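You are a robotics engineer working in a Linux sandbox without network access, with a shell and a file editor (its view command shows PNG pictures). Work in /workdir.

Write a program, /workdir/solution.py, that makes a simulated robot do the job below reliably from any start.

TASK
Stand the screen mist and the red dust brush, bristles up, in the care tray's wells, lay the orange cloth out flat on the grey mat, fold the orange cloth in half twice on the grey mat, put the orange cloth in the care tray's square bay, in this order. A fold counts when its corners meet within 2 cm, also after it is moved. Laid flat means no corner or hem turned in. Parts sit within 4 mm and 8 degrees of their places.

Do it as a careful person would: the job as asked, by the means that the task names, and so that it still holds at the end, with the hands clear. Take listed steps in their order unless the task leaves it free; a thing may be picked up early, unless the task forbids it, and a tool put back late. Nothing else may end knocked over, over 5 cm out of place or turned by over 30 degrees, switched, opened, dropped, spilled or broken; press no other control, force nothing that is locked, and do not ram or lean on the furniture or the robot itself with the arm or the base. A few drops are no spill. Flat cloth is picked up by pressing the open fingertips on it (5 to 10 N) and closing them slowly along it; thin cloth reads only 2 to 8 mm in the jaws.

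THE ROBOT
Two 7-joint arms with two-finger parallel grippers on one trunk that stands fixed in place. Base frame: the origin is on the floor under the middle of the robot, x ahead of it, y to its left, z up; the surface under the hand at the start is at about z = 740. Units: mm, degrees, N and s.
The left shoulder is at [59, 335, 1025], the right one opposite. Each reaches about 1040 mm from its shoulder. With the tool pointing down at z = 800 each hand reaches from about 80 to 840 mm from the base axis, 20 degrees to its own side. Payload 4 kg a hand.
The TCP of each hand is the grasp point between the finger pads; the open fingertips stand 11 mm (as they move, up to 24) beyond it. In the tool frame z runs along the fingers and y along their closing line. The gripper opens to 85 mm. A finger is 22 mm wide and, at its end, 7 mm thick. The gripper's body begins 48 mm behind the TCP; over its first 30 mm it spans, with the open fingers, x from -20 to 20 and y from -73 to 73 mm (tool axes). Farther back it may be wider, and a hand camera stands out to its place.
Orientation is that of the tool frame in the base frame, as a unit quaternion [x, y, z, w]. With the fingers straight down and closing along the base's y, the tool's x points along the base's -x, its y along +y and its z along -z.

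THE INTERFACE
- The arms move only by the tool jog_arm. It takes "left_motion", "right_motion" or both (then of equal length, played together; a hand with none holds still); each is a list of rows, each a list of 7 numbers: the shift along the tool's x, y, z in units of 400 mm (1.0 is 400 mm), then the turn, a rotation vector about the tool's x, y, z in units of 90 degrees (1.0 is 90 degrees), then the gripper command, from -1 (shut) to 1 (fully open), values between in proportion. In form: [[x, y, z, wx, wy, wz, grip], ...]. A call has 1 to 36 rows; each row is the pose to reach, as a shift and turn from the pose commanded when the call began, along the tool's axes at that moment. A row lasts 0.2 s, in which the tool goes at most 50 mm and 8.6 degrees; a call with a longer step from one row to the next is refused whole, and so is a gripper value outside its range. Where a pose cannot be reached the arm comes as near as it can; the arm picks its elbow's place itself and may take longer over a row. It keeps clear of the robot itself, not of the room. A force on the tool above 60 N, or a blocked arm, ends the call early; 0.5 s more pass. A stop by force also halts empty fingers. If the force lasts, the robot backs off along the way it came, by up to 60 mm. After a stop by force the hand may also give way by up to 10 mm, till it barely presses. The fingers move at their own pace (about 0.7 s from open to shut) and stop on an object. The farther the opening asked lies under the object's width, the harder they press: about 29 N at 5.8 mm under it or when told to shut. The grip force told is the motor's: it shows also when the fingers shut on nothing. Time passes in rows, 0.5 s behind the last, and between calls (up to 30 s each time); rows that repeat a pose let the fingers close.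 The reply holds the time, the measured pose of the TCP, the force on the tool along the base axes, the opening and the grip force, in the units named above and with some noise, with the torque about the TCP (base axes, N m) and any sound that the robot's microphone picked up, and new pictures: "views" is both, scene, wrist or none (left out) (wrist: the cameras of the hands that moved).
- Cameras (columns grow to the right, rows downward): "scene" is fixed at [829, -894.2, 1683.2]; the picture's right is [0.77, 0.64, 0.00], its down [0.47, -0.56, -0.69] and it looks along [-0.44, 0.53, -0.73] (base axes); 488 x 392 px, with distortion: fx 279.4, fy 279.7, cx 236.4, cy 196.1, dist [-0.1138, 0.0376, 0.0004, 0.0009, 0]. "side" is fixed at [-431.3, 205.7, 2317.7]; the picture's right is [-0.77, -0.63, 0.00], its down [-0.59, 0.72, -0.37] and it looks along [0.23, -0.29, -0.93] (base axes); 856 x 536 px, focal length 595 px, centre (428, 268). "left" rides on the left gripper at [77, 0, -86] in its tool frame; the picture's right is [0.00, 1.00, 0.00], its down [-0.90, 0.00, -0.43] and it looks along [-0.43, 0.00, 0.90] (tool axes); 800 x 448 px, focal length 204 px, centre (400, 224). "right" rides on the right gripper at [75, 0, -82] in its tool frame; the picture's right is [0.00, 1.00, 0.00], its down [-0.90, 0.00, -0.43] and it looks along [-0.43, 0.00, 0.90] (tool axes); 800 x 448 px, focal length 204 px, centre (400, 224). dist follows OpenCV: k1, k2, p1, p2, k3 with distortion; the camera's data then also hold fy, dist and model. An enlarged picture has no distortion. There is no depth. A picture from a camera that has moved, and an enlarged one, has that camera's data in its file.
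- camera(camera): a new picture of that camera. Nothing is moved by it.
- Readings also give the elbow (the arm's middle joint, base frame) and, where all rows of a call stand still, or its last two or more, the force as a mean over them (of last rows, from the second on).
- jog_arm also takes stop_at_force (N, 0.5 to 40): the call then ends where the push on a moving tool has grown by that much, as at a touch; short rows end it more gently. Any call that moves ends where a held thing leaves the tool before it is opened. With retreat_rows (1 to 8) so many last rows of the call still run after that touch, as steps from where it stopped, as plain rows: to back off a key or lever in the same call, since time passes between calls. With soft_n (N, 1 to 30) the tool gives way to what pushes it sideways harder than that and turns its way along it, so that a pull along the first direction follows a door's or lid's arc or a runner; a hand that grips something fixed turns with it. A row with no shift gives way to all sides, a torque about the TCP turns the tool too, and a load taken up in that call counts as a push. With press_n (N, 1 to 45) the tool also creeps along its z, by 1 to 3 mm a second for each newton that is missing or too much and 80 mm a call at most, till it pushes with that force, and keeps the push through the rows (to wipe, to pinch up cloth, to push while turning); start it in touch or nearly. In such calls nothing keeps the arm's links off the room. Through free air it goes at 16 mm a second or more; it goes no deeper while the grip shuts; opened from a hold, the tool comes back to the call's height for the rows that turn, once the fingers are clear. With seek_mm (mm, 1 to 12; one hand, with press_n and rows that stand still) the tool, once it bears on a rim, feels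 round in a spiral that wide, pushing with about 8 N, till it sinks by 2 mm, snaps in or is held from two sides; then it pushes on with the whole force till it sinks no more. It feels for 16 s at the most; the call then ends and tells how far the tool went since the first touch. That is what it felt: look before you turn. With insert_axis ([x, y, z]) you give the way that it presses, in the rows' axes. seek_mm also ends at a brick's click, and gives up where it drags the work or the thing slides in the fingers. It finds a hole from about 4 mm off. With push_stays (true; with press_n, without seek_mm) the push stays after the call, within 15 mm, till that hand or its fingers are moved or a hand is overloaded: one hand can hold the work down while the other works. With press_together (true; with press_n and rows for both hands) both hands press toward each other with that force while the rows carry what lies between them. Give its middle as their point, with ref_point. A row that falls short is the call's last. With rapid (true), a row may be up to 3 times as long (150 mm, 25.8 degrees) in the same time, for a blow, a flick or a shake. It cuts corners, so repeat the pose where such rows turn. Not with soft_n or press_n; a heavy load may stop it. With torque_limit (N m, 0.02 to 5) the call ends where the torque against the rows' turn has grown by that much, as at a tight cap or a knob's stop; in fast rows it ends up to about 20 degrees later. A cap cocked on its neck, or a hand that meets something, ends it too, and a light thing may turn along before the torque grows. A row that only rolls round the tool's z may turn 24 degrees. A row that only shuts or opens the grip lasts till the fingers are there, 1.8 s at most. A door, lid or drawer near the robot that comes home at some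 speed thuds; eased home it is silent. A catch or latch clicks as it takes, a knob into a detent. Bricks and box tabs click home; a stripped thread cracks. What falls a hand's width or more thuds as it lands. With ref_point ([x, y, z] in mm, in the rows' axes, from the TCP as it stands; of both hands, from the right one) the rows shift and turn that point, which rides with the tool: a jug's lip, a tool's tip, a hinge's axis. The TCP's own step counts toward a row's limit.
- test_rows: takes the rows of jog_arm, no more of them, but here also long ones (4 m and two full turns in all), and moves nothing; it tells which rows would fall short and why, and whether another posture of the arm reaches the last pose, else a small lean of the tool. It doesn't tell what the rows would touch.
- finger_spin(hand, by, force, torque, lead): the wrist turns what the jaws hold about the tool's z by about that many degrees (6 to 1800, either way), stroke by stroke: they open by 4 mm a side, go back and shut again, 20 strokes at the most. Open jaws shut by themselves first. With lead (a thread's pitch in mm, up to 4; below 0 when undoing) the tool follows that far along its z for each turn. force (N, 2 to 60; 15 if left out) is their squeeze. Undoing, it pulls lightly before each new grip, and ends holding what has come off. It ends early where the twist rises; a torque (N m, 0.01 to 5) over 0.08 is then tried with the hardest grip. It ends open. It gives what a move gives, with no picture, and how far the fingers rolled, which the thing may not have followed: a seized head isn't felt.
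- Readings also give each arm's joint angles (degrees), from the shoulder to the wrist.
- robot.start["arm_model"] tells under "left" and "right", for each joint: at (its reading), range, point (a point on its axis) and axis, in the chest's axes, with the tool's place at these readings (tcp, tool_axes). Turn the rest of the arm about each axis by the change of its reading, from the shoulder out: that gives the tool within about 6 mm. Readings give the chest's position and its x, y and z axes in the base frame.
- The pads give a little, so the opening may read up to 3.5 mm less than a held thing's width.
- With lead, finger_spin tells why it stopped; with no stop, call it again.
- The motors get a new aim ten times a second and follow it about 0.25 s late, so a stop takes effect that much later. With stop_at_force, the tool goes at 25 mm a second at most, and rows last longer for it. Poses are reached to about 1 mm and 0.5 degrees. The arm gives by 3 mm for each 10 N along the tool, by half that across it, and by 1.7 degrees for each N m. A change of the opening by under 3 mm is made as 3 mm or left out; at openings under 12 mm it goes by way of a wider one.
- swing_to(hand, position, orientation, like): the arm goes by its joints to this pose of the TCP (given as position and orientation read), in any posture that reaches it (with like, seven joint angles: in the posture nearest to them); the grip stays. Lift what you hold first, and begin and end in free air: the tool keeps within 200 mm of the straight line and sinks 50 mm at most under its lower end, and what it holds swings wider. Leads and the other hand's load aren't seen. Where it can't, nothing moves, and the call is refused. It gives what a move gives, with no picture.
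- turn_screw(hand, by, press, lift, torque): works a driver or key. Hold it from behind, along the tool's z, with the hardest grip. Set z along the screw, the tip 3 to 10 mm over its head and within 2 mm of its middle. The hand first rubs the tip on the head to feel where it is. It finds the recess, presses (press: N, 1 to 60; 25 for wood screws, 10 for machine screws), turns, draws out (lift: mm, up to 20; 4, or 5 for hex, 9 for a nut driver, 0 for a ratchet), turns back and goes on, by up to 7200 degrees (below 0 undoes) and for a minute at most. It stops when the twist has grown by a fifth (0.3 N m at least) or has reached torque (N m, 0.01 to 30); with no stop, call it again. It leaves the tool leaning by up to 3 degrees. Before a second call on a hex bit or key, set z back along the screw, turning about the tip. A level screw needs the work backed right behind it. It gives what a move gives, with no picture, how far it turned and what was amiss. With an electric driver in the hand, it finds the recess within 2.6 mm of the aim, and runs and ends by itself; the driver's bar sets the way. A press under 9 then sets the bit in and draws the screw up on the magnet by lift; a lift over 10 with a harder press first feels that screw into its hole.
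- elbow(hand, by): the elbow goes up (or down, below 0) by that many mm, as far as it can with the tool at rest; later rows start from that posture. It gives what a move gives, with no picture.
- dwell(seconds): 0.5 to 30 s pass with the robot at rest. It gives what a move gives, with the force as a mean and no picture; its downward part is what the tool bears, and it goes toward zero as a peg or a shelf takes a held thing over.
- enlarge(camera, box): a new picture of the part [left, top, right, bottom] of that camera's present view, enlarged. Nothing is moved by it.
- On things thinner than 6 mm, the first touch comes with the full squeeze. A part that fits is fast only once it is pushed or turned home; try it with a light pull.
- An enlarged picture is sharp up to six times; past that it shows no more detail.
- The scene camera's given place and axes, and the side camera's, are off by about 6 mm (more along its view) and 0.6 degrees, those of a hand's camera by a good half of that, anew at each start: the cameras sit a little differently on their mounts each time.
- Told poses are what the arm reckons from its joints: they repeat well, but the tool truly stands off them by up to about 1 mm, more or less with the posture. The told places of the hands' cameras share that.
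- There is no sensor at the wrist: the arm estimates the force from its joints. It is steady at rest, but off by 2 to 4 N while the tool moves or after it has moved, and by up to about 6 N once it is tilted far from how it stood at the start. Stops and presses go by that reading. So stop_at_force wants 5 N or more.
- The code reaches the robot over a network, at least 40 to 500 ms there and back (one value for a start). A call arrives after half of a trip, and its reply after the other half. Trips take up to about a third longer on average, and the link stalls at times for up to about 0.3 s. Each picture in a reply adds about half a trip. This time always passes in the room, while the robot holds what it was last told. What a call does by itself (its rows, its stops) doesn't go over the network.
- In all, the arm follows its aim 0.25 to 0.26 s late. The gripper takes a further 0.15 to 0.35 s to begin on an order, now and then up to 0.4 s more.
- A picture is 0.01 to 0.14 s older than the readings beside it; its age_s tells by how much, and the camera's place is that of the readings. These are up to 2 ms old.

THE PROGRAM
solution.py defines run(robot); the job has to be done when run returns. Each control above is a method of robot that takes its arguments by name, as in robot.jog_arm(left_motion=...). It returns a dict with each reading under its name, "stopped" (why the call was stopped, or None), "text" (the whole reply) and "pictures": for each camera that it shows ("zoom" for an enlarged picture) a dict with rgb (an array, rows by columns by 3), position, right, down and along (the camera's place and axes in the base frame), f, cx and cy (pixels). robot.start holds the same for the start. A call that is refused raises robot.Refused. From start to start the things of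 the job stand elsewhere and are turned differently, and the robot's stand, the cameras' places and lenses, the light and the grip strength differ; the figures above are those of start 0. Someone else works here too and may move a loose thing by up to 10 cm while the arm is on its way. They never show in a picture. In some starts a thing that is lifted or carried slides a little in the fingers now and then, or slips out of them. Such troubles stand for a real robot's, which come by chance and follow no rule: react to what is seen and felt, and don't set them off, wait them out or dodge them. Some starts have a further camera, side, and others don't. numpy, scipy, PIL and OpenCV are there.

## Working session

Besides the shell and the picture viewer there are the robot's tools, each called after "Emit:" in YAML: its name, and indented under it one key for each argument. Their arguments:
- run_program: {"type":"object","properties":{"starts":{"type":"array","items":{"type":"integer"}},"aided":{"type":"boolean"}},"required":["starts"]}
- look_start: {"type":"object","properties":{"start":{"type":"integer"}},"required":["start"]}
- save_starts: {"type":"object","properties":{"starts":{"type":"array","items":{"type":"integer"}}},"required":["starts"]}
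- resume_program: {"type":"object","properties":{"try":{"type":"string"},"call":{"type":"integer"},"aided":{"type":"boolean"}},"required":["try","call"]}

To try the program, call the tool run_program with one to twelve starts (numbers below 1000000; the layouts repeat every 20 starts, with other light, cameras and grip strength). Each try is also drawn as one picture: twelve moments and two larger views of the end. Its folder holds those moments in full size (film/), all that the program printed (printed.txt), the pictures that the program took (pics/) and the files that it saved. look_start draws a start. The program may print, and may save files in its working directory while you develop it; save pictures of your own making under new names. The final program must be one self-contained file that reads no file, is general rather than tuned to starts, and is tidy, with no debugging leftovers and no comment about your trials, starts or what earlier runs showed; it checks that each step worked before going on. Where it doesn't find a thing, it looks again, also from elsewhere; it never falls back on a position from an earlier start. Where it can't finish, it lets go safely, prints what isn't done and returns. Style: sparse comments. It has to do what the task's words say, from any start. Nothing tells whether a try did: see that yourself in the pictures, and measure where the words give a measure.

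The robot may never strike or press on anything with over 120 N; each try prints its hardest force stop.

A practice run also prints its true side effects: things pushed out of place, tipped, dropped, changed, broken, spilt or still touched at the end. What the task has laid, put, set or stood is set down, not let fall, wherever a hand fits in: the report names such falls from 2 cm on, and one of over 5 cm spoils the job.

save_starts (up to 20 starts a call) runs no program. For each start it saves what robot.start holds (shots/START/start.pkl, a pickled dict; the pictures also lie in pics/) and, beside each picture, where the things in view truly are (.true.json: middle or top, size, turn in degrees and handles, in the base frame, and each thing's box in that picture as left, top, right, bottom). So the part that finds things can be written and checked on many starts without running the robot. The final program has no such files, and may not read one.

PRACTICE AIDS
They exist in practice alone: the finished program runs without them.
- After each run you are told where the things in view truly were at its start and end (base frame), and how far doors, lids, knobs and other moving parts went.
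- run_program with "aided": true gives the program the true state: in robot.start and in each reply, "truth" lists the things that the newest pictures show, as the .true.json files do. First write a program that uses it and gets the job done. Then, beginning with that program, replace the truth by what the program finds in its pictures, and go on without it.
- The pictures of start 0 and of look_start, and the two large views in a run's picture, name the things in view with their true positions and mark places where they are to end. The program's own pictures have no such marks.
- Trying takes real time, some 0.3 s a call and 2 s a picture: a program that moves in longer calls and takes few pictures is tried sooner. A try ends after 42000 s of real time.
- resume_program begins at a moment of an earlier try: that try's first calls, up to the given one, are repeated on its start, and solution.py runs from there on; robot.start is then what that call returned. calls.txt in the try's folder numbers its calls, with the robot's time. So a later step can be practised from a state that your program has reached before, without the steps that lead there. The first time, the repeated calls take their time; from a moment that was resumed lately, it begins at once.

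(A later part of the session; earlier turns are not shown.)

```bash
cd /workdir; cat src/cloth.py
```

```text
class Slipped(Exception):
    pass


def tip_length(opening):
    """How far the fingertips stand beyond the TCP."""
    return np.sqrt(57 ** 2 - (opening / 2 - 6) ** 2) - 33


def to_tip(tilt, opening=0.0):
    """From the TCP to the lowest edge of the fingertips."""
    x, _, z = turn_of(tilt).as_matrix().T
    return z * tip_length(opening) - x * 11 * np.clip(x[2] * 10, -1, 1)


class Pinch:
    """The fingers start span apart along out; the outer one does its share of gathering the cloth."""

    def __init__(self, middle, out, span, share=0.5, tilt=None, nudge=(0.0, 0.0)):
        self.start, self.out, self.span, self.share = np.array(middle[:2], float), unit(out), span, share
        self.end, self.tilt, self.nudge = self.middle(0), tilt, np.array(nudge)

    @classmethod
    def at_hem(cls, outer, inward, span):
        """The outer fingertip stands on outer, and the inner one stays where it is."""
        return cls(outer + unit(inward) * (span / 2 + 3.5), -inward, span, 1.0)

    @classmethod
    def along_leg(cls, corner, leg, span):
        return cls.at_hem(corner.tip + corner.legs[leg] * OVERLAP + corner.legs[1 - leg] * 9, corner.legs[leg], span)

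    @classmethod
    def at_corner(cls, corner, span):
        return [cls.at_hem(corner.tip + corner.inward * (OVERLAP + 4), corner.inward, span),
                cls.along_leg(corner, 0, span), cls.along_leg(corner, 1, span)]

    @classmethod
    def along_hem(cls, corner, leg, reach, span):
        hem = corner.hems[leg]
        reach = int(min(len(hem) - 1, max(reach, span + 12)))
        way = unit(hem[reach] - hem[max(reach - int(span), 0)])
        return cls.at_hem(hem[reach] - way * (span + 7) + normal(way) * (10 - 20 * leg), way, span)

    def middle(self, opening):
        return self.start - self.out * (self.span - opening) * (self.share - 0.5)

    def footprint(self):
        return self.start + np.linspace(-0.55, 0.4, 20)[:, None] * self.span * self.out


class Hands(Eyes):
    """Pinches, carries and lets go of cloth."""

    def __init__(self, robot):
        super().__init__(robot)
        self.grips = {}

    def pinch_tilt(self, h, pinch):
        """Both fingertips level, closing along the pinch and pitched as the reach needs; None if that is too far."""
        if pinch.tilt is not None:
            return pinch.tilt
        away = heading(pinch.start - self.arms[h].shoulder[:2])
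        yaw = away + wrap(heading(pinch.out) + 90 - away, 180)
        if abs(yaw - away) > 55:
            yaw = wrap(yaw + 90 * SIDE[h]) - 90 * SIDE[h]
        for pitch in np.arange(0, 37, 2.0):
            tips = (at(pinch.start, self.z + 50), at(pinch.end, self.z + 25))
            if all(self.arms[h].slack(tip - to_tip((yaw, pitch)), (yaw, pitch)) > 9 for tip in tips):
                return vec(yaw, pitch, 0)
        return None

    def best_pinch(self, h, sight, pinches):
        """The pinch on the smoothest cloth that the hand reaches well, or None."""
        tilts = [self.pinch_tilt(h, k) for k in pinches]
        costs = [(sight.roughness(k.footprint()) + tilt[1] / 15 + 0.15 * i, i)
                 for i, (k, tilt) in enumerate(zip(pinches, tilts)) if tilt is not None]
        return pinches[min(costs)[1]] if costs else None

    def pinch(self, pinches, clear=50, press=None):
        """Presses the open fingertips on the cloth and closes them along it; tells whether all hands hold it."""
        press = press or PRESS
        tilts = {h: self.pinch_tilt(h, k) for h, k in pinches.items()}

        def pose(h, height):
            k = pinches[h]
            return at(k.start - k.nudge, self.z + height) - to_tip(tilts[h], k.span), tilts[h], k.span

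        def over(h):
            p = pose(h, max(clear, 90))[0]
            return p, self.lean_to_reach(h, p, tilts[h], spare=5), pinches[h].span

        if not (self.run({h: [over(h), pose(h, 50)] for h in pinches})
                and self.run({h: [pose(h, 18), pose(h, 4)] for h in pinches}, step=25)):
            self.rise(pinches)
            return False
        self.run({h: [(None,)] * 4 + [(self.pos(h) + at(k.nudge, 0),)] for h, k in pinches.items()}, step=3, press_n=press)
        for _ in range(3):
            wide = {h: min(self.width(h), k.span) for h, k in pinches.items()}
            shares = np.linspace(1, 0, int(max(wide.values()) / RATE) + 2)[1:]
            if self.run({h: [(self.pos(h) + at(k.middle(w) - k.middle(wide[h]), 0), None, w) for w in shares * wide[h]]
                         for h, k in pinches.items()}, hold=3, press_n=press):
                break
        for h, k in pinches.items():
            self.grips[h] = (k, heading(k.out) - tilts[h][0])
        self.run({h: [(self.pos(h) + UP * 20,)] for h in pinches}, step=10, hold=1)
        if all(self.holds(h) for h in pinches):
            return True
        self.run({h: [(self.pos(h) - UP * (self.tip(h)[2] - self.z - 3),)] for h in pinches}, step=10)
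        self.unpinch(pinches)
        return False

    def holds(self, h):
        return self.width(h) > 0.6

    def tip(self, h):
        return self.pos(h) + to_tip(self.tilt(h))

    def rise(self, hands, height=120):
        paths = {}
        for h in hands:
            p = at(self.pos(h), max(self.pos(h)[2], self.z + height))
            paths[h] = [(p, self.lean_to_reach(h, p, self.tilt(h)))]
        self.run(paths)

    def tip_pose(self, h, u, v, height, yaw, pitch=0.0):
        """The pose that has the shut fingertips over this place of the mat."""
        tip = at(self.mat.world(u, v), self.z + height)
        tilt = self.reachable(h, tip + UP * 24, yaw, pitch)
        return tip - to_tip(tilt), tilt

    def lifted(self, h, height):
        tip = at(self.tip(h), self.z + height)
        tilt = self.lean_to_reach(h, tip + UP * 24, self.tilt(h))
        return tip - to_tip(tilt), tilt

    def carry(self, paths, step=40, hold=0):
        if not self.run(paths, step=step, hold=hold) or not all(self.holds(h) for h in paths):
            raise Slipped

    def outward(self, h):
        return at(toward(self.tilt(h)[0] + self.grips[h][1]), 0)

    def unpinch(self, hands, pull=0.0):
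        """Presses the pleat down and draws it open again, as the pinch in reverse."""
        self.run({h: [(None,)] for h in hands}, hold=3, press_n=5)
        paths = {}
        for h in hands:
            k, out = self.grips[h][0], self.outward(h)
            paths[h] = [(self.pos(h) + out * w * (k.share - 0.5), None, w) for w in np.linspace(0, k.span + 5, 10)[1:]]
            paths[h] += [(paths[h][-1][0] + out * s,) for s in np.arange(6, pull + 1, 6)]
            del self.grips[h]
        self.run(paths, hold=1, press_n=5)
        self.run({h: [(self.pos(h) + UP * 30,)] for h in hands}, step=15)

    def let_go(self, hands):
        """Opens the hands where they are, low over the bench, and lifts them off."""
        self.run({h: [(None, None, 50)] for h in hands}, hold=3)
        self.rise(hands)
        for h in hands:
            self.grips.pop(h, None)

    def recover(self):
        """After a slip, trails what still hangs from the hands onto the mat and lets go."""
        held = [h for h in self.grips if self.holds(h)]
        free = [h for h in HANDS if h not in held]
        if free:
            self.rise(free, 200)
            self.run({h: [(*self.rest_pose(h), 85)] for h in free})
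        if held:
            paths = {}
            for h in held:
                u, v = self.mat.local(self.tip(h))
                drop = self.tip(h)[2] - self.z
                u = np.clip(u + np.sign(-u) * drop * 0.7, -120, 100) if len(held) > 1 else np.clip(u, -100, 60)
                v = np.clip(v + (len(held) == 1) * SIDE[h] * drop * 0.7, -220, 160)
                paths[h] = [self.tip_pose(h, u, v, 14, self.tilt(h)[0])]
            self.run(paths, step=32)
            self.let_go(held)
        self.grips = {}

    def look(self):
        """Shows the cloth to the cameras of the hands that are free."""
        hands = [h for h in HANDS if h not in self.grips]
        paths = {}
        for h in hands:
            p = at(self.mat.world(-90, 165 * SIDE[h] - (25 if len(hands) > 1 else 105 * SIDE[h])), self.z + 320)
            low = at(self.pos(h), max(self.pos(h)[2], self.z + 130))
            paths[h] = [(low, self.lean_to_reach(h, low, self.tilt(h))), (p, self.reachable(h, p, self.mat.angle, 8), 85)]
        self.run(paths, hold=1)
        area = lift_to(Frame(self.mat.world(-15, -90), self.mat.angle, (225, 340)).corners(), self.z)
        chart = Chart(self.mat.world(0, -90), vec(300, 440), self.z + 1)
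        return Sight([self.picture(h, area) for h in hands], chart, [self.tip(h) for h in self.grips])


class Cloth(Hands):

    def stretch(self):
        """Draws the hands apart until the cloth between them is taut, and tells how far apart that is."""
        across = self.tip("left") - self.tip("right")
        more = unit(across) * max(400 - norm(across), 20) / 2
        self.run({h: [(self.pos(h) + SIDE[h] * more,)] for h in HANDS}, step=3, stop_at_force=TAUT)
        if not all(self.holds(h) for h in HANDS):
            raise Slipped
        return norm(self.tip("left") - self.tip("right"))

    def lay_away(self):
        """Lifts the cloth between both hands and lays it down away from the robot, so that its near side trails."""
        across = self.tip("left")[:2] - self.tip("right")[:2]
        turn = wrap(self.mat.angle + 90 - heading(across))
        yaws = {h: np.clip(wrap(self.tilt(h)[0] + turn), -60, 60) for h in HANDS}

        def poses(width, *places):
            shift = min(0.0, 135 - width / 2)
            return {h: [self.tip_pose(h, u, shift + SIDE[h] * width / 2, z, yaws[h], 8) for u, z in places] for h in HANDS}

        high = poses(max(norm(across), 190), (-90, 315), (-150, 315))
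        self.carry({h: [self.lifted(h, 170)] + high[h] for h in HANDS}, hold=1)
        self.carry(poses(self.stretch() - 10, (-130, 265), (85, 50), (125, 14)), step=32)

    def trail(self):
        """Hangs the cloth from the right hand and trails it across the mat."""
        lane, yaw = np.clip(600 - self.mat.middle[0], -100, -40), np.clip(self.tilt("right")[0], -45, 60)
        aside = at(self.mat.world(-120, 400), self.z + 360)
        path = [self.lifted("right", 200)] + [self.tip_pose("right", lane, v, z, yaw) for v, z in ((40, 420), (170, 410))]
        self.run({"right": path, "left": [(aside, self.reachable("left", aside, 0))]}, step=40, hold=2)
        if not self.holds("right"):
            raise Slipped
        self.carry({"right": [self.tip_pose("right", lane, v, z, yaw)
                              for v, z in ((120, 350), (-135, 80), (-205, 18), (-235, 9))]}, step=32)

    def second_grip(self, sight, span, spent):
        """While the right hand holds a corner: a pinch at a neighbouring corner (True), or else at the far end."""
        held = self.tip("right")[:2]
        corners = [c for c in sight.corners if norm(c.tip - held) > 150 and all(norm(c.tip - p) > 90 for p in spent)]

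        def unlike_neighbour(c):
            return min(c.doubt, 3) + max(0.0, abs(norm(c.tip - held) - 250) - 50) / 25 + c.leg_to(held)[1] / 25

        for corner in sorted(corners, key=unlike_neighbour):
            pinch = self.best_pinch("left", sight, Pinch.at_corner(corner, span))
            if pinch and (spent or unlike_neighbour(corner) < 2.0):
                return pinch, True
        for corner in sorted(corners, key=lambda c: 25 * min(c.doubt, 3) - norm(c.tip - held)):
            for leg in np.argsort([-len(hem) for hem in corner.hems]):
                if corner.doubt < 1.8 and len(corner.hems[leg]) > 95:
                    pinch = Pinch.along_hem(corner, leg, min(len(corner.hems[leg]) - 35, 115), span)
                    if self.pinch_tilt("left", pinch) is not None:
                        return pinch, False
            pinch = self.best_pinch("left", sight, Pinch.at_corner(corner, span))
            if pinch:
                return pinch, False
        return None, False

    def open_up(self, sight, extra):
        """From one corner to two neighbouring ones."""
        middle = sight.line.mean(0)
        for corner in sorted(sight.corners, key=lambda c: min(c.doubt, 3) - norm(c.tip - middle) / 60):
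            span = 46 + extra if corner.doubt > 0.5 or min(map(len, corner.hems)) < 70 else SPAN + extra
            pinch = self.best_pinch("right", sight, Pinch.at_corner(corner, min(span, 80)))
            if pinch:
                break
        else:
            raise GiveUp("the cloth lies out of reach")
        aside = at(self.mat.world(-120, 400), self.z + 360)
        self.go("left", aside, self.reachable("left", aside, 0))
        if not self.pinch({"right": pinch}):
            return False
        self.trail()
        misses, spent = 0, []
        while misses < 3:
            sight = self.look()
            pinch, neighbour = self.second_grip(sight, min(SPAN - 6 + 10 * misses, 80), spent)
            if not pinch or (spent and sight.open > 0.64):
                break
            if not self.pinch({"left": pinch}):
                misses += 1
                continue
            self.lay_away()
            if neighbour:
                break
            spent = [self.tip("left")[:2]]
            self.let_go(["left"])
        self.let_go(list(self.grips))
        return True

    def turn_out(self, sight, span):
        """Takes two corners in both hands and lays the cloth out by them; None if it shows no such two."""
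        for pair in sight.pairs():
            pinches = {h: self.best_pinch(h, sight, Pinch.at_corner(c, span)) for h, c in zip(HANDS, pair)}
            if all(pinches.values()) and pinches["left"].end[1] - pinches["right"].end[1] > 110:
                if not self.pinch(pinches):
                    return False
                self.lay_away()
                self.let_go(HANDS)
                return True
        return None

    def lay_flat(self, sight, span):
        """Takes the near hem in both hands and lays the cloth flat toward the robot; None if that hem is not free."""
        for left, right in sight.pairs():
            pinches = {h: Pinch.along_leg(c, 1 - c.leg_to(other.tip)[0], span)
                       for h, c, other in (("left", left, right), ("right", right, left))}
            if free_hem(left, right) and all(k.out @ self.mat.axes[0] < -0.6 and self.pinch_tilt(h, k) is not None
                                             for h, k in pinches.items()):
                break
        else:
            return None
        if not self.pinch(pinches):
            return False
        end = self.centre() - CLOTH / 2 + span + 8 + PULL
        yaws = {h: self.mat.angle + 90 * np.sign(self.tilt(h)[0]) for h in HANDS}

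        def poses(width, *places):
            return {h: [self.tip_pose(h, u, SIDE[h] * width / 2, z, yaws[h]) for u, z in places] for h in HANDS}

        hang = CLOTH - span
        high = poses(norm(pinches["left"].end - pinches["right"].end), (-60, hang + 55))
        self.carry({h: [self.lifted(h, 110)] + high[h] for h in HANDS})
        width = self.stretch() - 8
        self.carry(poses(width, (end + hang + 60, hang + 35)), hold=2)
        self.carry(poses(width, (end + hang + 30, hang - 5), (end + 40, 55), (end - 12, 34), (end - 4, 14), (end, 3)), step=28)
        self.unpinch(HANDS, PULL)
        return True

    def slide(self, strokes, press):
        """Presses the shut fingertips down at the start of each stroke and draws them along to its end."""
        tilts = {h: self.reachable(h, at(max(ends, key=lambda p: norm(p - self.arms[h].shoulder[:2])), self.z + 24), 0)
                 for h, ends in strokes.items()}

        def pose(h, height):
            return at(strokes[h][0], self.z + height) - to_tip(tilts[h]), tilts[h], 0

        done = (self.run({h: [pose(h, 70), pose(h, 30)] for h in strokes})
                and self.run({h: [pose(h, 5)] for h in strokes}, step=15))
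        if done:
            self.run({h: [(None,)] * 4 + [(self.pos(h) + at(b - a, 0),)] for h, (a, b) in strokes.items()},
                     step=7, press_n=press)
        self.run({h: [(self.pos(h) + UP * 60,)] for h in strokes}, step=25)
        return done

    def smooth(self, sight):
        """Strokes the cloth out to its corners, the hands drawing against each other."""
        square = Frame.around(sight.line, self.mat.angle)
        for turn in (135, 45):
            way = toward(square.angle + turn)
            tips = {h: sight.tip_toward(way * SIDE[h]) for h in HANDS}
            way = unit(tips["left"] - tips["right"])
            slack = max(0.0, CLOTH * 2 ** 0.5 - norm(tips["left"] - tips["right"]))
            self.slide({h: (tips[h] - way * SIDE[h] * 80, tips[h] + way * SIDE[h] * (slack / 2 + BEYOND)) for h in HANDS},
                       STROKE)

    def centre(self):
        """Where along the mat the cloth's middle is to lie: nearer to the robot on a far mat."""
        return float(np.clip(650 - self.mat.middle[0], -25, 0))

    def flat(self, sight):
        """The square that the cloth covers if it lies flat on the mat with nothing turned in, else None."""
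        square = Frame.around(sight.line, self.mat.angle)
        if len(sight.free) < 4 or self.mat.outside(sight.line).max() > 0:
            return None
        tips = np.array([corner.tip for corner in sight.free])
        gaps = [np.linalg.norm(tips - p, axis=1).min() for p in square.corners()]
        if square.half.min() > 135 and np.ptp(square.half) < 7 and max(gaps) < 16 and sight.area > 3.76 * square.half.prod():
            return square
        return None

    def spread(self):
        misses, stroked = 0, []
        for _ in range(ROUNDS):
            sight = self.look()
            square = self.flat(sight)
            if square:
                return square
            square = Frame.around(sight.line, self.mat.angle)
            if (sight.open > 0.72 and sight.area > 3.2 * square.half.prod() and abs(square.angle - self.mat.angle) < 30
                    and len(stroked) < 3 and all(sight.open > before + 0.02 for before in stroked)):
                stroked.append(sight.open)
                self.smooth(sight)
                continue
            stroked = []
            try:
                span = min(SPAN + 8 * misses, 82)
                done = self.lay_flat(sight, span)
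                if done is None and sight.open > 0.42:
                    done = self.turn_out(sight, span)
                if done is None:
                    done = self.open_up(sight, 8 * misses)
                misses = 0 if done else misses + 1
            except Slipped:
                self.recover()
        raise GiveUp("the cloth does not lie flat")
```

```bash
cd /workdir; cat src/fold.py; cat src/xlib.py
```

```text
def rolled(tilt, way, angle):
    """The tilt with the wrist swung toward way, about the fingertips."""
    turned = tilt_of(Rotation.from_rotvec(at(normal(way), 0) * angle, degrees=True) * turn_of(tilt))
    turned[0] = tilt[0] + wrap(turned[0] - tilt[0])
    return turned


class Folder(Cloth):

    def lay_down(self, ends, tilts, way, hang, roll, floor):
        """Lets the cloth hang from the hands, trails it along way till the fingertips are at ends, and slips them off."""
        def pose(h, back, height, share, opening=None):
            tip = at(ends[h] - way * back, floor + height)
            tilt = rolled(tilts[h], way, roll * share)
            tilt = self.lean_to_reach(h, tip + UP * 24, tilt, spare=12)
            return tip - turn_of(tilt).apply([0, 0, tip_length(opening or 0)]), tilt, opening

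        low = 8 + roll / 5
        self.carry({h: [pose(h, hang + 35, hang + 30, 0)] for h in ends}, step=25, hold=1)
        WATCH(self)
        self.carry({h: [pose(h, hang + 15, hang - 5, 0), pose(h, 45, 45, 0.7), pose(h, 20, low + 10, 1), pose(h, 0, low, 1)]
                    for h in ends}, step=20)
        WATCH(self)
        rise = np.sin(np.radians(roll)) / 2
        self.run({h: [pose(h, -w / 2, low + w * rise, 1, w) for w in (10, 20, 30, 40, 50)]
                  + [pose(h, -back, low + 50 * rise + up, 1, 50) for back, up in ((25, 0), (45, 15), (60, 50))]
                  for h in ends}, step=12)
        self.grips = {}

    def fold_once(self, square, span):
        """Lifts the cloth by the ends of its middle line, turns it a quarter and lays it down to the left."""
        along, across = square.axes
        middle = max(square.half[0] - square.half[1], -12)
        pinches = {h: Pinch(square.world(middle, SIDE[h] * (square.half[1] - 14)), along, span,
                            tilt=vec(square.angle + 90, 0, 0)) for h in HANDS}
        if not self.pinch(pinches):
            return False
        length, hang = norm(self.tip("left") - self.tip("right")), square.half[1] - span / 2
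        self.carry({h: [self.lifted(h, hang + 45)] for h in HANDS}, step=20)
        self.carry({h: [self.tip_pose(h, *(vec(self.centre(), -60) + toward(turn) * SIDE[h] * length / 2), hang + 45,
                                      self.mat.angle + turn) for turn in np.linspace(square.angle - self.mat.angle + 75, 0, 6)]
                    for h in HANDS}, step=30)
        ends = {h: self.mat.world(self.centre() + SIDE[h] * length / 2, 50) for h in HANDS}
        self.lay_down(ends, {h: vec(self.mat.angle, 0, 0) for h in HANDS}, self.mat.axes[1], hang, 0, self.z)
        return True

    def fold_again(self, strip, span, lean=18, land=4, nudge=13, bias=0, roll=35):
        """Lifts the doubled cloth across its middle and lays it down toward the robot."""
        along, across = strip.axes
        pinches = {"left": Pinch(strip.world(bias, strip.half[1] - 5), along, span, tilt=vec(strip.angle + 90, -14, 0)),
                   "right": Pinch(strip.world(bias, -strip.half[1] - land + nudge), along, span,
                                  tilt=vec(strip.angle - 90, -lean, 0), nudge=across * nudge)}
        self.run({h: [(at(k.start + across * SIDE[h] * 70, self.z + 200), k.tilt)] for h, k in pinches.items()})
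        if not self.pinch(pinches):
            return False
        WATCH(self)
        self.carry({h: [self.lifted(h, strip.half[0] - span / 2 + 5)] for h in HANDS}, step=20)
        length = norm(self.tip("left") - self.tip("right"))
        u = np.clip(540 - self.mat.middle[0], -130, 20)
        ends = {h: self.mat.world(u, SIDE[h] * length / 2) for h in HANDS}
        tilts = {h: k.tilt + vec(self.mat.angle - strip.angle, 0, 0) for h, k in pinches.items()}
        self.lay_down(ends, tilts, -self.mat.axes[0], strip.half[0] - span / 2, roll, self.z)
        return True

def _wrap(cls,name,before=None):
    f=getattr(cls,name)
    def wrapped(self,*a,**k):
        if before: before(self,*a,**k)
        r=f(self,*a,**k); log('>>',name,r if isinstance(r,(bool,type(None))) else int(r) if isinstance(r,float) else '')
        return r
    setattr(cls,name,wrapped)
def _pb(self,pinches,**k):
    for h,p in pinches.items(): log('   PINCH',h,'start',ints(p.start),'out',int(heading(p.out)),'span',p.span,'share',p.share,'tilt',self.pinch_tilt(h,p))
_wrap(Hands,'pinch',_pb)
def close_up(g,hands=HANDS):
    for h in hands: g.picture(h)
def ticket():
    try:
        n=int(open('/workdir/tmp/counter').read()); open('/workdir/tmp/counter','w').write(str(n+1)); return n
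    except Exception as e:
        log('NOCOUNTER',e); return 0
def box(g,tag):
    s=g.look(); st=Frame.around(s.line,g.mat.angle); log(tag,ints(st.middle),int(st.angle),ints(st.half),'%.2f'%s.open,ints(thing(g)['own_corners']),thing(g)['lies_open']); return s,st
def side_view(g,h,target,side):
    """the free hand looks at the target from low down"""
    p=at(target[:2],g.z+150)+vec(-40,side*230,0)
    g.go(h,p,(-side*80,42),85); return p
def touch_down(g,pinches,press,tilts=None):
    tilts=tilts or {h:g.pinch_tilt(h,k) for h,k in pinches.items()}
    def pose(h,z): k=pinches[h]; return at(k.start,g.z+z)-to_tip(tilts[h],k.span),tilts[h],k.span
    g.run({h:[pose(h,90),pose(h,50)] for h in pinches}); g.run({h:[pose(h,18),pose(h,5)] for h in pinches},step=25)
    g.run({h:[(None,)] for h in pinches},hold=3,press_n=press)
    return tilts
def ease(g,pinches,more,press=6):
    touch_down(g,pinches,press)
    g.run({h:[(g.pos(h)+at(k.out,0)*d/2,None,k.span+d) for d in np.arange(5,more+1,5)] for h,k in pinches.items()},hold=2,press_n=press)
    g.run({h:[(g.pos(h)+UP*40,)] for h in pinches},step=20)
def lay_ridge(g,hands,place,yaws,way,hang,length):
    def poses(*ps): return {h:[g.tip_pose(h,*place(h,s),z,yaws[h]) for s,z in ps] for h in hands}
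    g.carry({h:[g.lifted(h,hang+5)] for h in hands},step=20)
    g.carry(poses((-length-35,hang+25)),step=25,hold=1)
    g.carry(poses((-length-15,hang-5),(-35,30),(-10,10),(0,5)),step=20)
    d=at(way,0)
    g.run({h:[(g.pos(h)+d*w/2,None,w) for w in(10,20,30,40,50)]+[(g.pos(h)+d*25,),(g.pos(h)+d*45+UP*18,),(g.pos(h)+d*55+UP*50,)] for h in hands},step=12)
    for h in hands: del g.grips[h]
def trial(g,name,h,k,press=9,pitch=None,rate=6,lift=50,put=True,eye=None):
    t=g.pinch_tilt(h,k)
    if pitch is not None: t[1]=pitch
    c0=np.array(thing(g)['own_corners'])
    touch_down(g,{h:k},press,{h:t}); n=int(k.span/rate)
    g.run({h:[(g.pos(h)+at(k.middle(w)-k.start,0),None,w) for w in np.linspace(k.span,0,n+1)[1:]]},hold=3,press_n=press)
    c1=np.array(thing(g)['own_corners'])
    g.grips[h]=(k,heading(k.out)-t[0])
    g.run({h:[(g.pos(h)+UP*lift,)]},step=12,hold=1)
    c2=np.array(thing(g)['own_corners'])
    log('TRIAL',name,'w',g.width(h),'closed',ints((c1-c0)[:,:2]),'lifted',ints(c2-c0))
    close_up(g,[h])
    if eye: g.picture(eye,g.tip(h)+np.array([[a,b,c] for a in(-90,90) for b in(-90,90) for c in(-lift,25)]))
    if put:
        g.run({h:[(g.pos(h)-UP*(g.tip(h)[2]-g.z-3),)]},step=12); g.unpinch([h])

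def spread4(g):
    c=np.array(thing(g)['own_corners'])[:,:2]; return int(max(norm(a-b) for a in c for b in c))
def scoop(g,h,k,press=9,rate=6):
    t=g.pinch_tilt(h,k); touch_down(g,{h:k},press,{h:t}); n=int(k.span/rate)
    g.run({h:[(g.pos(h)+at(k.middle(w)-k.start,0),None,w) for w in np.linspace(k.span,0,n+1)[1:]]},hold=3,press_n=press)
    g.grips[h]=(k,heading(k.out)-t[0]); return t
def shed(g,h,d,wide=50):
    d=at(d,0); p=g.pos(h)
    g.run({h:[(p+d*w/2,None,w) for w in np.arange(10,wide+1,10)]+[(p+d*wide/2,),(p+d*(wide/2+10)+UP*18,),(p+d*(wide/2+15)+UP*50,)]},step=12)
    del g.grips[h]
def eye(g,h,r=100,lo=-60):
    g.picture('right',g.tip(h)+np.array([[a,b,c] for a in(-r,r) for b in(-r,r) for c in(lo,40)]))
def WATCH(g): close_up(g,[h for h in g.grips][-1:])
```

```bash
cd /workdir; cat src/vis.py src/shape.py src/bench.py src/rig.py
```

```text
def project(pic, points):
    d = np.asarray(points, float) - pic["position"]
    depth = np.maximum(d @ pic["along"], 1e-3)
    x, y = (d @ pic["right"]) / depth, (d @ pic["down"]) / depth
    if pic.get("dist") is not None:
        k1, k2, p1, p2, k3 = pic["dist"]
        r2 = np.minimum(x * x + y * y, 6.0)
        grow = 1 + r2 * (k1 + r2 * (k2 + r2 * k3))
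        x, y = x * grow + 2 * p1 * x * y + p2 * (r2 + 2 * x * x), y * grow + 2 * p2 * x * y + p1 * (r2 + 2 * y * y)
    return np.stack([pic["cx"] + pic["f"] * x, pic["cy"] + pic.get("fy", pic["f"]) * y], -1)


def lift_to(xy, z):
    xy = np.asarray(xy, float)
    return np.concatenate([xy, np.broadcast_to(z, xy.shape[:-1])[..., None]], -1)


def sample(pic, image, points):
    """The image's values where the points show; NaN outside the picture."""
    uv = project(pic, points) - 0.5
    return ndimage.map_coordinates(image, [uv[..., 1], uv[..., 0]], order=1, cval=np.nan)


def remounted(pic, fix):
    """The picture with its camera shifted (mm) and turned (degrees) along its own axes."""
    axes = np.array([pic["right"], pic["down"], pic["along"]])
    right, down, along = Rotation.from_rotvec(fix[3:], degrees=True).as_matrix().T @ axes
    return dict(pic, position=pic["position"] + fix[:3] @ axes, right=right, down=down, along=along)


def channels(rgb, blur=0.7):
    return np.moveaxis(cv2.GaussianBlur(rgb.astype(np.float32), (0, 0), blur), -1, 0)


def warmth(rgb, blur=0.7):
    """Below zero on the green bench, near zero on grey, above zero on orange and red."""
    r, g, _ = channels(rgb, blur)
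    return (r - g) / (r + g + 8)


def green(rgb):
    r, g, b = channels(rgb)
    return (g - r > 0.14 * (r + g + 8)) & (g > b)


def grey(rgb):
    r, g, b = channels(rgb)
    return (np.abs(r - g) < 0.1 * (r + g)) & (np.abs(b - g) < 0.16 * (b + g)) & (g > 48)


def orange(rgb):
    r, g, b = channels(rgb)
    return (r - g > 0.04 * (r + g + 8)) & (r - b > 0.24 * (r + b + 8)) & (g > 0.28 * r)


def disc(radius):
    size = 2 * int(round(radius)) + 1
    return cv2.getStructuringElement(cv2.MORPH_ELLIPSE, (size, size))


def morph(mask, how, radius):
    return cv2.morphologyEx(mask.astype(np.uint8), how, disc(radius)) > 0


def largest(mask):
    labels, count = ndimage.label(mask)
    return labels == 1 + np.argmax(np.bincount(labels.ravel())[1:]) if count else mask


def hull_of(mask):
    out = np.zeros(mask.shape, np.uint8)
    if mask.any():
        cv2.fillConvexPoly(out, cv2.convexHull(cv2.findNonZero(mask.astype(np.uint8))), 1)
    return out > 0


class Chart:
    """A grid on a level; rows run along x, columns along y."""

    def __init__(self, middle, half, z, cell=1.0):
        self.cell, self.z = cell, z
        self.origin = np.asarray(middle[:2], float) - half
        self.shape = tuple((2 * np.asarray(half) / cell).astype(int) + 1)
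        self.xy = self.origin + np.moveaxis(np.indices(self.shape), 0, -1) * cell

    def draw(self, pic, image=None, z=None):
        uv = project(pic, lift_to(self.xy, self.z if z is None else z)).clip(-9, 9999).astype(np.float32) - 0.5
        return cv2.remap(pic["rgb"] if image is None else image, uv[..., 0], uv[..., 1], cv2.INTER_LINEAR)

    def mask(self, pic, test, z=None):
        return self.draw(pic, test(pic["rgb"]).astype(np.float32), z) > 0.5

    def read(self, image, xy):
        cells = np.moveaxis((np.asarray(xy, float) - self.origin) / self.cell, -1, 0)
        return ndimage.map_coordinates(image.astype(np.float32), cells.reshape(2, -1), order=1).reshape(cells.shape[1:])

    def outline(self, mask):
        """The border of the mask as points 1 mm apart, counterclockwise."""
        found, _ = cv2.findContours(mask.astype(np.uint8), cv2.RETR_EXTERNAL, cv2.CHAIN_APPROX_NONE)
        line = self.origin + max(found, key=len)[:, 0, ::-1] * self.cell
        if cv2.contourArea(line.astype(np.float32), True) < 0:
            line = line[::-1]
        line = ndimage.gaussian_filter1d(line, 1.0 / self.cell, axis=0, mode="wrap")
        line = np.vstack([line, line[:1]])
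        run = np.r_[0, np.cumsum(np.linalg.norm(np.diff(line, axis=0), axis=1))]
        return np.stack([np.interp(np.arange(0, run[-1]), run, line[:, k]) for k in (0, 1)], 1)


class Frame:
    """A place and heading on the bench, with half a length and half a width."""

    def __init__(self, middle, angle, half=(0.0, 0.0)):
        self.middle, self.angle, self.half = np.array(middle[:2], float), float(angle), np.array(half, float)
        self.axes = np.array([toward(angle), toward(angle + 90)])

    @classmethod
    def around(cls, points, near=0.0):
        box = cv2.boxPoints(cv2.minAreaRect(np.asarray(points, np.float32))).astype(float)
        frame = cls(box.mean(0), near + wrap(heading(box[1] - box[0]) - near, 90))
        frame.half = np.abs(frame.local(box)).mean(0)
        return frame

    def world(self, *uv):
        return self.middle + np.asarray(uv[0] if len(uv) == 1 else uv, float) @ self.axes

    def local(self, xy):
        return (np.asarray(xy, float)[..., :2] - self.middle) @ self.axes.T

    def outside(self, xy):
        return (np.abs(self.local(xy)) - self.half).max(-1)

    def corners(self, margin=0.0):
        return self.world(np.array([[-1, -1], [1, -1], [1, 1], [-1, 1]]) * (self.half + margin))


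def normal(v):
    return np.stack([-v[..., 1], v[..., 0]], -1)


def angle_from(u, v):
    """Counterclockwise, from 0 to 360."""
    return np.degrees(np.arctan2((normal(u) * v).sum(-1), (u * v).sum(-1))) % 360


def line_through(points):
    """Middle and direction of the line through the points, from first to last, and their largest miss."""
    middle = points.mean(0)
    way = np.linalg.svd(points - middle, full_matrices=False)[2][0]
    way *= np.sign(way @ (points[-1] - points[0]))
    return middle, way, float(np.abs((points - middle) @ normal(way)).max())


def crossing(p, u, q, v):
    return p + u * ((q - p) @ normal(v)) / (u @ normal(v))


class Corner:
    """A point of the outline with its two legs; doubt stays under 1 for a corner of the cloth that lies flat and free."""

    def __init__(self, sight, index):
        legs = [line_through(sight.walk(index, way, 5, 28)) for way in (1, -1)]
        self.legs = [leg[1] for leg in legs]
        self.inward = unit(self.legs[0] + self.legs[1])
        angle = float(angle_from(*self.legs))
        self.tip = crossing(*legs[0][:2], *legs[1][:2]) if 50 < angle < 130 else sight.line[index]
        grid = np.array([(a, b) for a in range(4, 27, 2) for b in range(4, 27, 2) if a + b < 36])
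        blunt = np.linalg.norm(sight.line - self.tip, axis=1).min()
        self.doubt = norm([(angle - 90) / 12, blunt / 8, max(leg[2] for leg in legs) / 4,
                           sight.roughness(self.tip + grid @ np.array(self.legs))])
        self.hems = [sight.hem(index, way) for way in (1, -1)]

    def leg_to(self, xy):
        """Which leg points toward xy, and by how many degrees it misses."""
        off = [abs(wrap(heading(xy[:2] - self.tip) - heading(leg))) for leg in self.legs]
        return int(np.argmin(off)), min(off)


class Sight:
    """The cloth as the pictures show it: its outline on the bench and its corners."""

    def __init__(self, pics, chart, hidden=()):
        self.chart = chart
        self.mask = largest(morph(np.all([chart.mask(pic, orange) for pic in pics], 0), cv2.MORPH_OPEN, 1))
        self.area = self.mask.sum() * chart.cell ** 2
        if self.area < 2000:
            raise GiveUp("the orange cloth was not found")
        self.open = self.area / CLOTH ** 2
        self.line = chart.outline(self.mask)
        self.shades = []
        for pic in pics:
            r, g, b = channels(chart.draw(pic), 1.3)
            hue = (r - b) / (r + b + 8)
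            self.shades.append((np.log(r + g + 8), hue - np.median(hue[self.mask])))
        bend = angle_from(np.roll(self.line, -20, 0) - self.line, np.roll(self.line, 20, 0) - self.line)
        peaks = np.flatnonzero((bend == ndimage.minimum_filter1d(bend, 31, mode="wrap")) & (bend < 155))
        corners = [Corner(self, i) for i in peaks if all(norm(self.line[i] - p[:2]) > 90 for p in hidden)]
        self.corners = sorted(corners, key=lambda corner: corner.doubt)
        self.free = [corner for corner in self.corners if corner.doubt < 1.15]

    def walk(self, index, way, first, last):
        return self.line[(index + way * np.arange(first, last)) % len(self.line)]

    def roughness(self, points):
        """How unevenly the cloth is shaded at the points, in the best of the pictures."""
        seen = [[self.chart.read(image, points) for image in shade] for shade in self.shades]
        return min(norm([light.std() / 0.09, hue.std() / 0.04, hue.mean() / 0.15]) for light, hue in seen)

    def hem(self, index, way):
        """The outline from the index on, up to its first kink."""
        line = self.walk(index, way, 0, 340)
        steps = line[14:] - line[:-14]
        kinks = np.flatnonzero(np.abs(wrap(angle_from(steps[4:-18], steps[22:]))) > 24)
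        return line[:kinks[0] + 26] if len(kinks) else line

    def pairs(self):
        """Corners that may be neighbours, the likeliest first; of each two, the one on the robot's left first."""
        found = []
        for a in self.corners:
            for b in self.corners:
                gap = norm(a.tip - b.tip)
                if a.tip[1] - b.tip[1] > 120 and 160 < gap < 350:
                    off = (self.line - a.tip) @ normal(unit(b.tip - a.tip))
                    found.append((min(a.doubt, 3) + min(b.doubt, 3) + abs(gap - 280) / 40 + min(off.max(), -off.min()) / 20
                                  + (a.leg_to(b.tip)[1] + b.leg_to(a.tip)[1]) / 50, a, b))
        return [(a, b) for _, a, b in sorted(found, key=lambda item: item[0])]

    def tip_toward(self, way):
        return self.line[np.argmax(self.line @ way)]


def free_hem(a, b):
    """Whether both corners lie free, a side's length apart, and face each other."""
    return (max(a.doubt, b.doubt) < 1.3 and 235 < norm(a.tip - b.tip) < 320
            and max(a.leg_to(b.tip)[1], b.leg_to(a.tip)[1]) < 25 and a.leg_to(b.tip)[0] != b.leg_to(a.tip)[0])


def find_mat(pics, z):
    """The wide plain grey patch within the green bench."""
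    chart = Chart(vec(650, 0), vec(500, 750), z, 3.0)
    bench = sum(chart.mask(pic, green).astype(int) for pic in pics)
    plain = sum(chart.mask(pic, grey).astype(int) for pic in pics)
    inside = hull_of(morph(bench > 0, cv2.MORPH_OPEN, 4))
    patch = inside & (plain > 0) & (bench == 0)
    room = ndimage.distance_transform_edt(morph(patch, cv2.MORPH_CLOSE, 1)) * chart.cell
    if room.max() < 115:
        return None
    seed = chart.xy[np.unravel_index(room.argmax(), room.shape)]
    worth = np.where(bench > 0, -2.0, patch * 1.0)
    across = np.linspace(-1, 1, 41)
    ring = np.vstack([np.c_[across, across * 0 + s] for s in (-1, 1)] + [np.c_[across * 0 + s, across] for s in (-1, 1)])
    shifts = np.moveaxis(np.mgrid[-90:91:5, -90:91:5], 0, -1).reshape(-1, 1, 2)
    best = (-np.inf, None)
    for angle in range(-44, 46, 2):
        frame = Frame(seed, angle, MAT_HALF)
        fit = (chart.read(worth, frame.world(ring * (MAT_HALF - 7)) + shifts)
               + chart.read(bench > 0, frame.world(ring * (MAT_HALF + 7)) + shifts)).mean(1)
        if fit.max() > best[0]:
            best = (fit.max(), Frame(seed + shifts[fit.argmax(), 0], angle, MAT_HALF))
    return best[1] if best[0] > 0.7 else None


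def mat_edge(pic, mat, z, reach):
    """Points on the level z where the picture turns from the mat's grey to the bench's green."""
    tone, is_grey, is_green = warmth(pic["rgb"]), grey(pic["rgb"]) * 1.0, green(pic["rgb"]) * 1.0
    steps = np.arange(-reach, reach + 0.1, 0.25)
    points = []
    for axis in (0, 1):
        for sign in (-1, 1):
            for along in np.linspace(-0.85, 0.85, 30) * mat.half[1 - axis]:
                uv = np.full((len(steps), 2), along)
                uv[:, axis] = sign * (mat.half[axis] + steps)
                line = lift_to(mat.world(uv), z)
                values = sample(pic, tone, line)
                if np.isnan(values).any() or sample(pic, is_grey, line[:12]).min() < 0.9 \
                        or sample(pic, is_green, line[-12:]).min() < 0.9:
                    continue
                share = np.clip((values - values[-12:].mean()) / (values[:12].mean() - values[-12:].mean()), 0, 1)
                if np.abs(share - 0.5).mean() > 0.3:
                    points.append(line[min(int(round(share.sum() - 0.5)), len(line) - 1)])
    return np.array(points).reshape(-1, 3)


def fit_mounts(views, mat, z):
    """Refines the mat, the bench's height and both hand cameras' mounts from views of the mat's edge."""
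    x = np.r_[mat.middle, mat.angle, mat.half, z, np.zeros(12)]
    prior = np.r_[np.full(3, 1e3), 5, 5, 8, np.tile([3, 3, 3, 0.4, 0.4, 0.4], 2)]
    start = x.copy()

    def unpack(x):
        return Frame(x[:2], x[2], x[3:5]), x[5], {"left": x[6:12], "right": x[12:]}

    def axes_of(pic):
        return np.array([pic["right"], pic["down"], pic["along"]])

    for reach in (16, 9):
        mat, z, fixes = unpack(x)
        seen = []
        for hand, raw in views:
            pic = remounted(raw, fixes[hand])
            seen.append((hand, raw, (mat_edge(pic, mat, z, reach) - pic["position"]) @ axes_of(pic).T))

        def miss(x):
            mat, z, fixes = unpack(x)
            out = [(x - start) / prior]
            for hand, raw, local in seen:
                pic = remounted(raw, fixes[hand])
                d = local @ axes_of(pic)
                out.append(mat.outside(pic["position"] + d * (z - pic["position"][2]) / d[:, 2:]) / 2.0)
            return np.concatenate(out)

        x = optimize.least_squares(miss, x, loss="soft_l1", f_scale=0.5, x_scale=np.minimum(prior, 3)).x
    return unpack(x)


class Eyes(Rig):
    """The rig with its hand cameras, calibrated on the mat."""

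    def __init__(self, robot):
        super().__init__(robot)
        self.fixes = {h: np.zeros(6) for h in HANDS}
        self.z = BENCH_Z
        self.mat = None

    def raw_picture(self, h):
        return self.call("camera", camera=h)["pictures"][h]

    def picture(self, h, points=None):
        """A picture of the hand's camera, enlarged to the points if there are any."""
        if points is None:
            return remounted(self.raw_picture(h), self.fixes[h])
        first = self.robot.start["pictures"][h]
        carry = self.rot(h) * Rotation.from_quat(self.robot.start[h + "_orientation"]).inv()
        camera = dict(first, **{k: carry.apply(np.array(first[k])) for k in ("right", "down", "along")})
        camera["position"] = self.pos(h) + carry.apply(first["position"] - self.robot.start[h + "_position"])
        uv, size = project(camera, points), np.array(first["rgb"].shape[1::-1])
        low = np.clip(uv.min(0), 0, size - 40)
        box = np.r_[low, np.clip(uv.max(0), low + 40, size)].astype(int).tolist()
        return remounted(self.call("enlarge", camera=h, box=box)["pictures"]["zoom"], self.fixes[h])

    def rest_pose(self, h):
        return vec(470, 260 * SIDE[h], 1070), (0, 12)

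    def lean_to_reach(self, h, p, tilt, spare=18.0):
        """The tilt, leaned away from the shoulder just enough to reach p without folding the wrist too far."""
        arm = self.arms[h]
        away = toward(heading(p - arm.shoulder))
        for extra in np.arange(0, 75, 2.0):
            turn = Rotation.from_rotvec(at((away[1], -away[0]), 0) * extra, degrees=True) * turn_of(tilt)
            fingers = turn.apply([0, 0, 1])
            wrist = p - fingers * arm.hand_length - arm.shoulder
            rise = np.degrees(np.arcsin(wrist[2] / norm(wrist)))
            bend = np.degrees(np.arccos(min(1.0, norm(wrist) / arm.length))) * 1.15
            lean = np.degrees(np.arctan2(fingers[:2] @ away, -fingers[2]))
            if arm.length - norm(wrist) > spare and rise - bend - lean < 15:
                break
        leaned = tilt_of(turn)
        leaned[0] = tilt[0] + wrap(leaned[0] - tilt[0])
        return leaned

    def reachable(self, h, p, yaw, pitch=0.0, spare=18.0):
        return self.lean_to_reach(h, p, (yaw, pitch, 0), spare)

    def survey(self):
        """Brings both arms to their working posture, finds the mat and calibrates the cameras on it."""
        for h in HANDS:
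            p, tilt = self.rest_pose(h)
            if not self.swing(h, p, tilt):
                self.go(h, p, self.tilt(h))
                self.swing(h, p + vec(40, 60 * SIDE[h], 40), tilt)
        views = []
        for shift in (vec(0, 0, 0), vec(130, 0, 30), vec(30, 200, 60), vec(30, -200, 60)):
            self.run({h: [(self.rest_pose(h)[0] + shift, (0, 12), 85)] for h in HANDS})
            views += [(h, self.raw_picture(h)) for h in HANDS]
            self.mat = find_mat([pic for _, pic in views], self.z)
            if self.mat:
                break
        else:
            raise GiveUp("the grey mat was not found")
        for back, out, height, yaw, pitch in ((40, 200, 210, -70, 5), (90, 190, 190, 0, 35), (90, 150, 240, 60, 0)):
            paths = {}
            for h in HANDS:
                p = at(self.mat.world(-back, out * SIDE[h]), self.z + height)
                p[0] = max(p[0], 420 + 2 * pitch)
                paths[h] = [(p, self.reachable(h, p, yaw * SIDE[h], pitch))]
            self.run(paths, hold=1)
            views += [(h, self.raw_picture(h)) for h in HANDS]
        self.mat, self.z, self.fixes = fit_mounts(views, self.mat, self.z)
```

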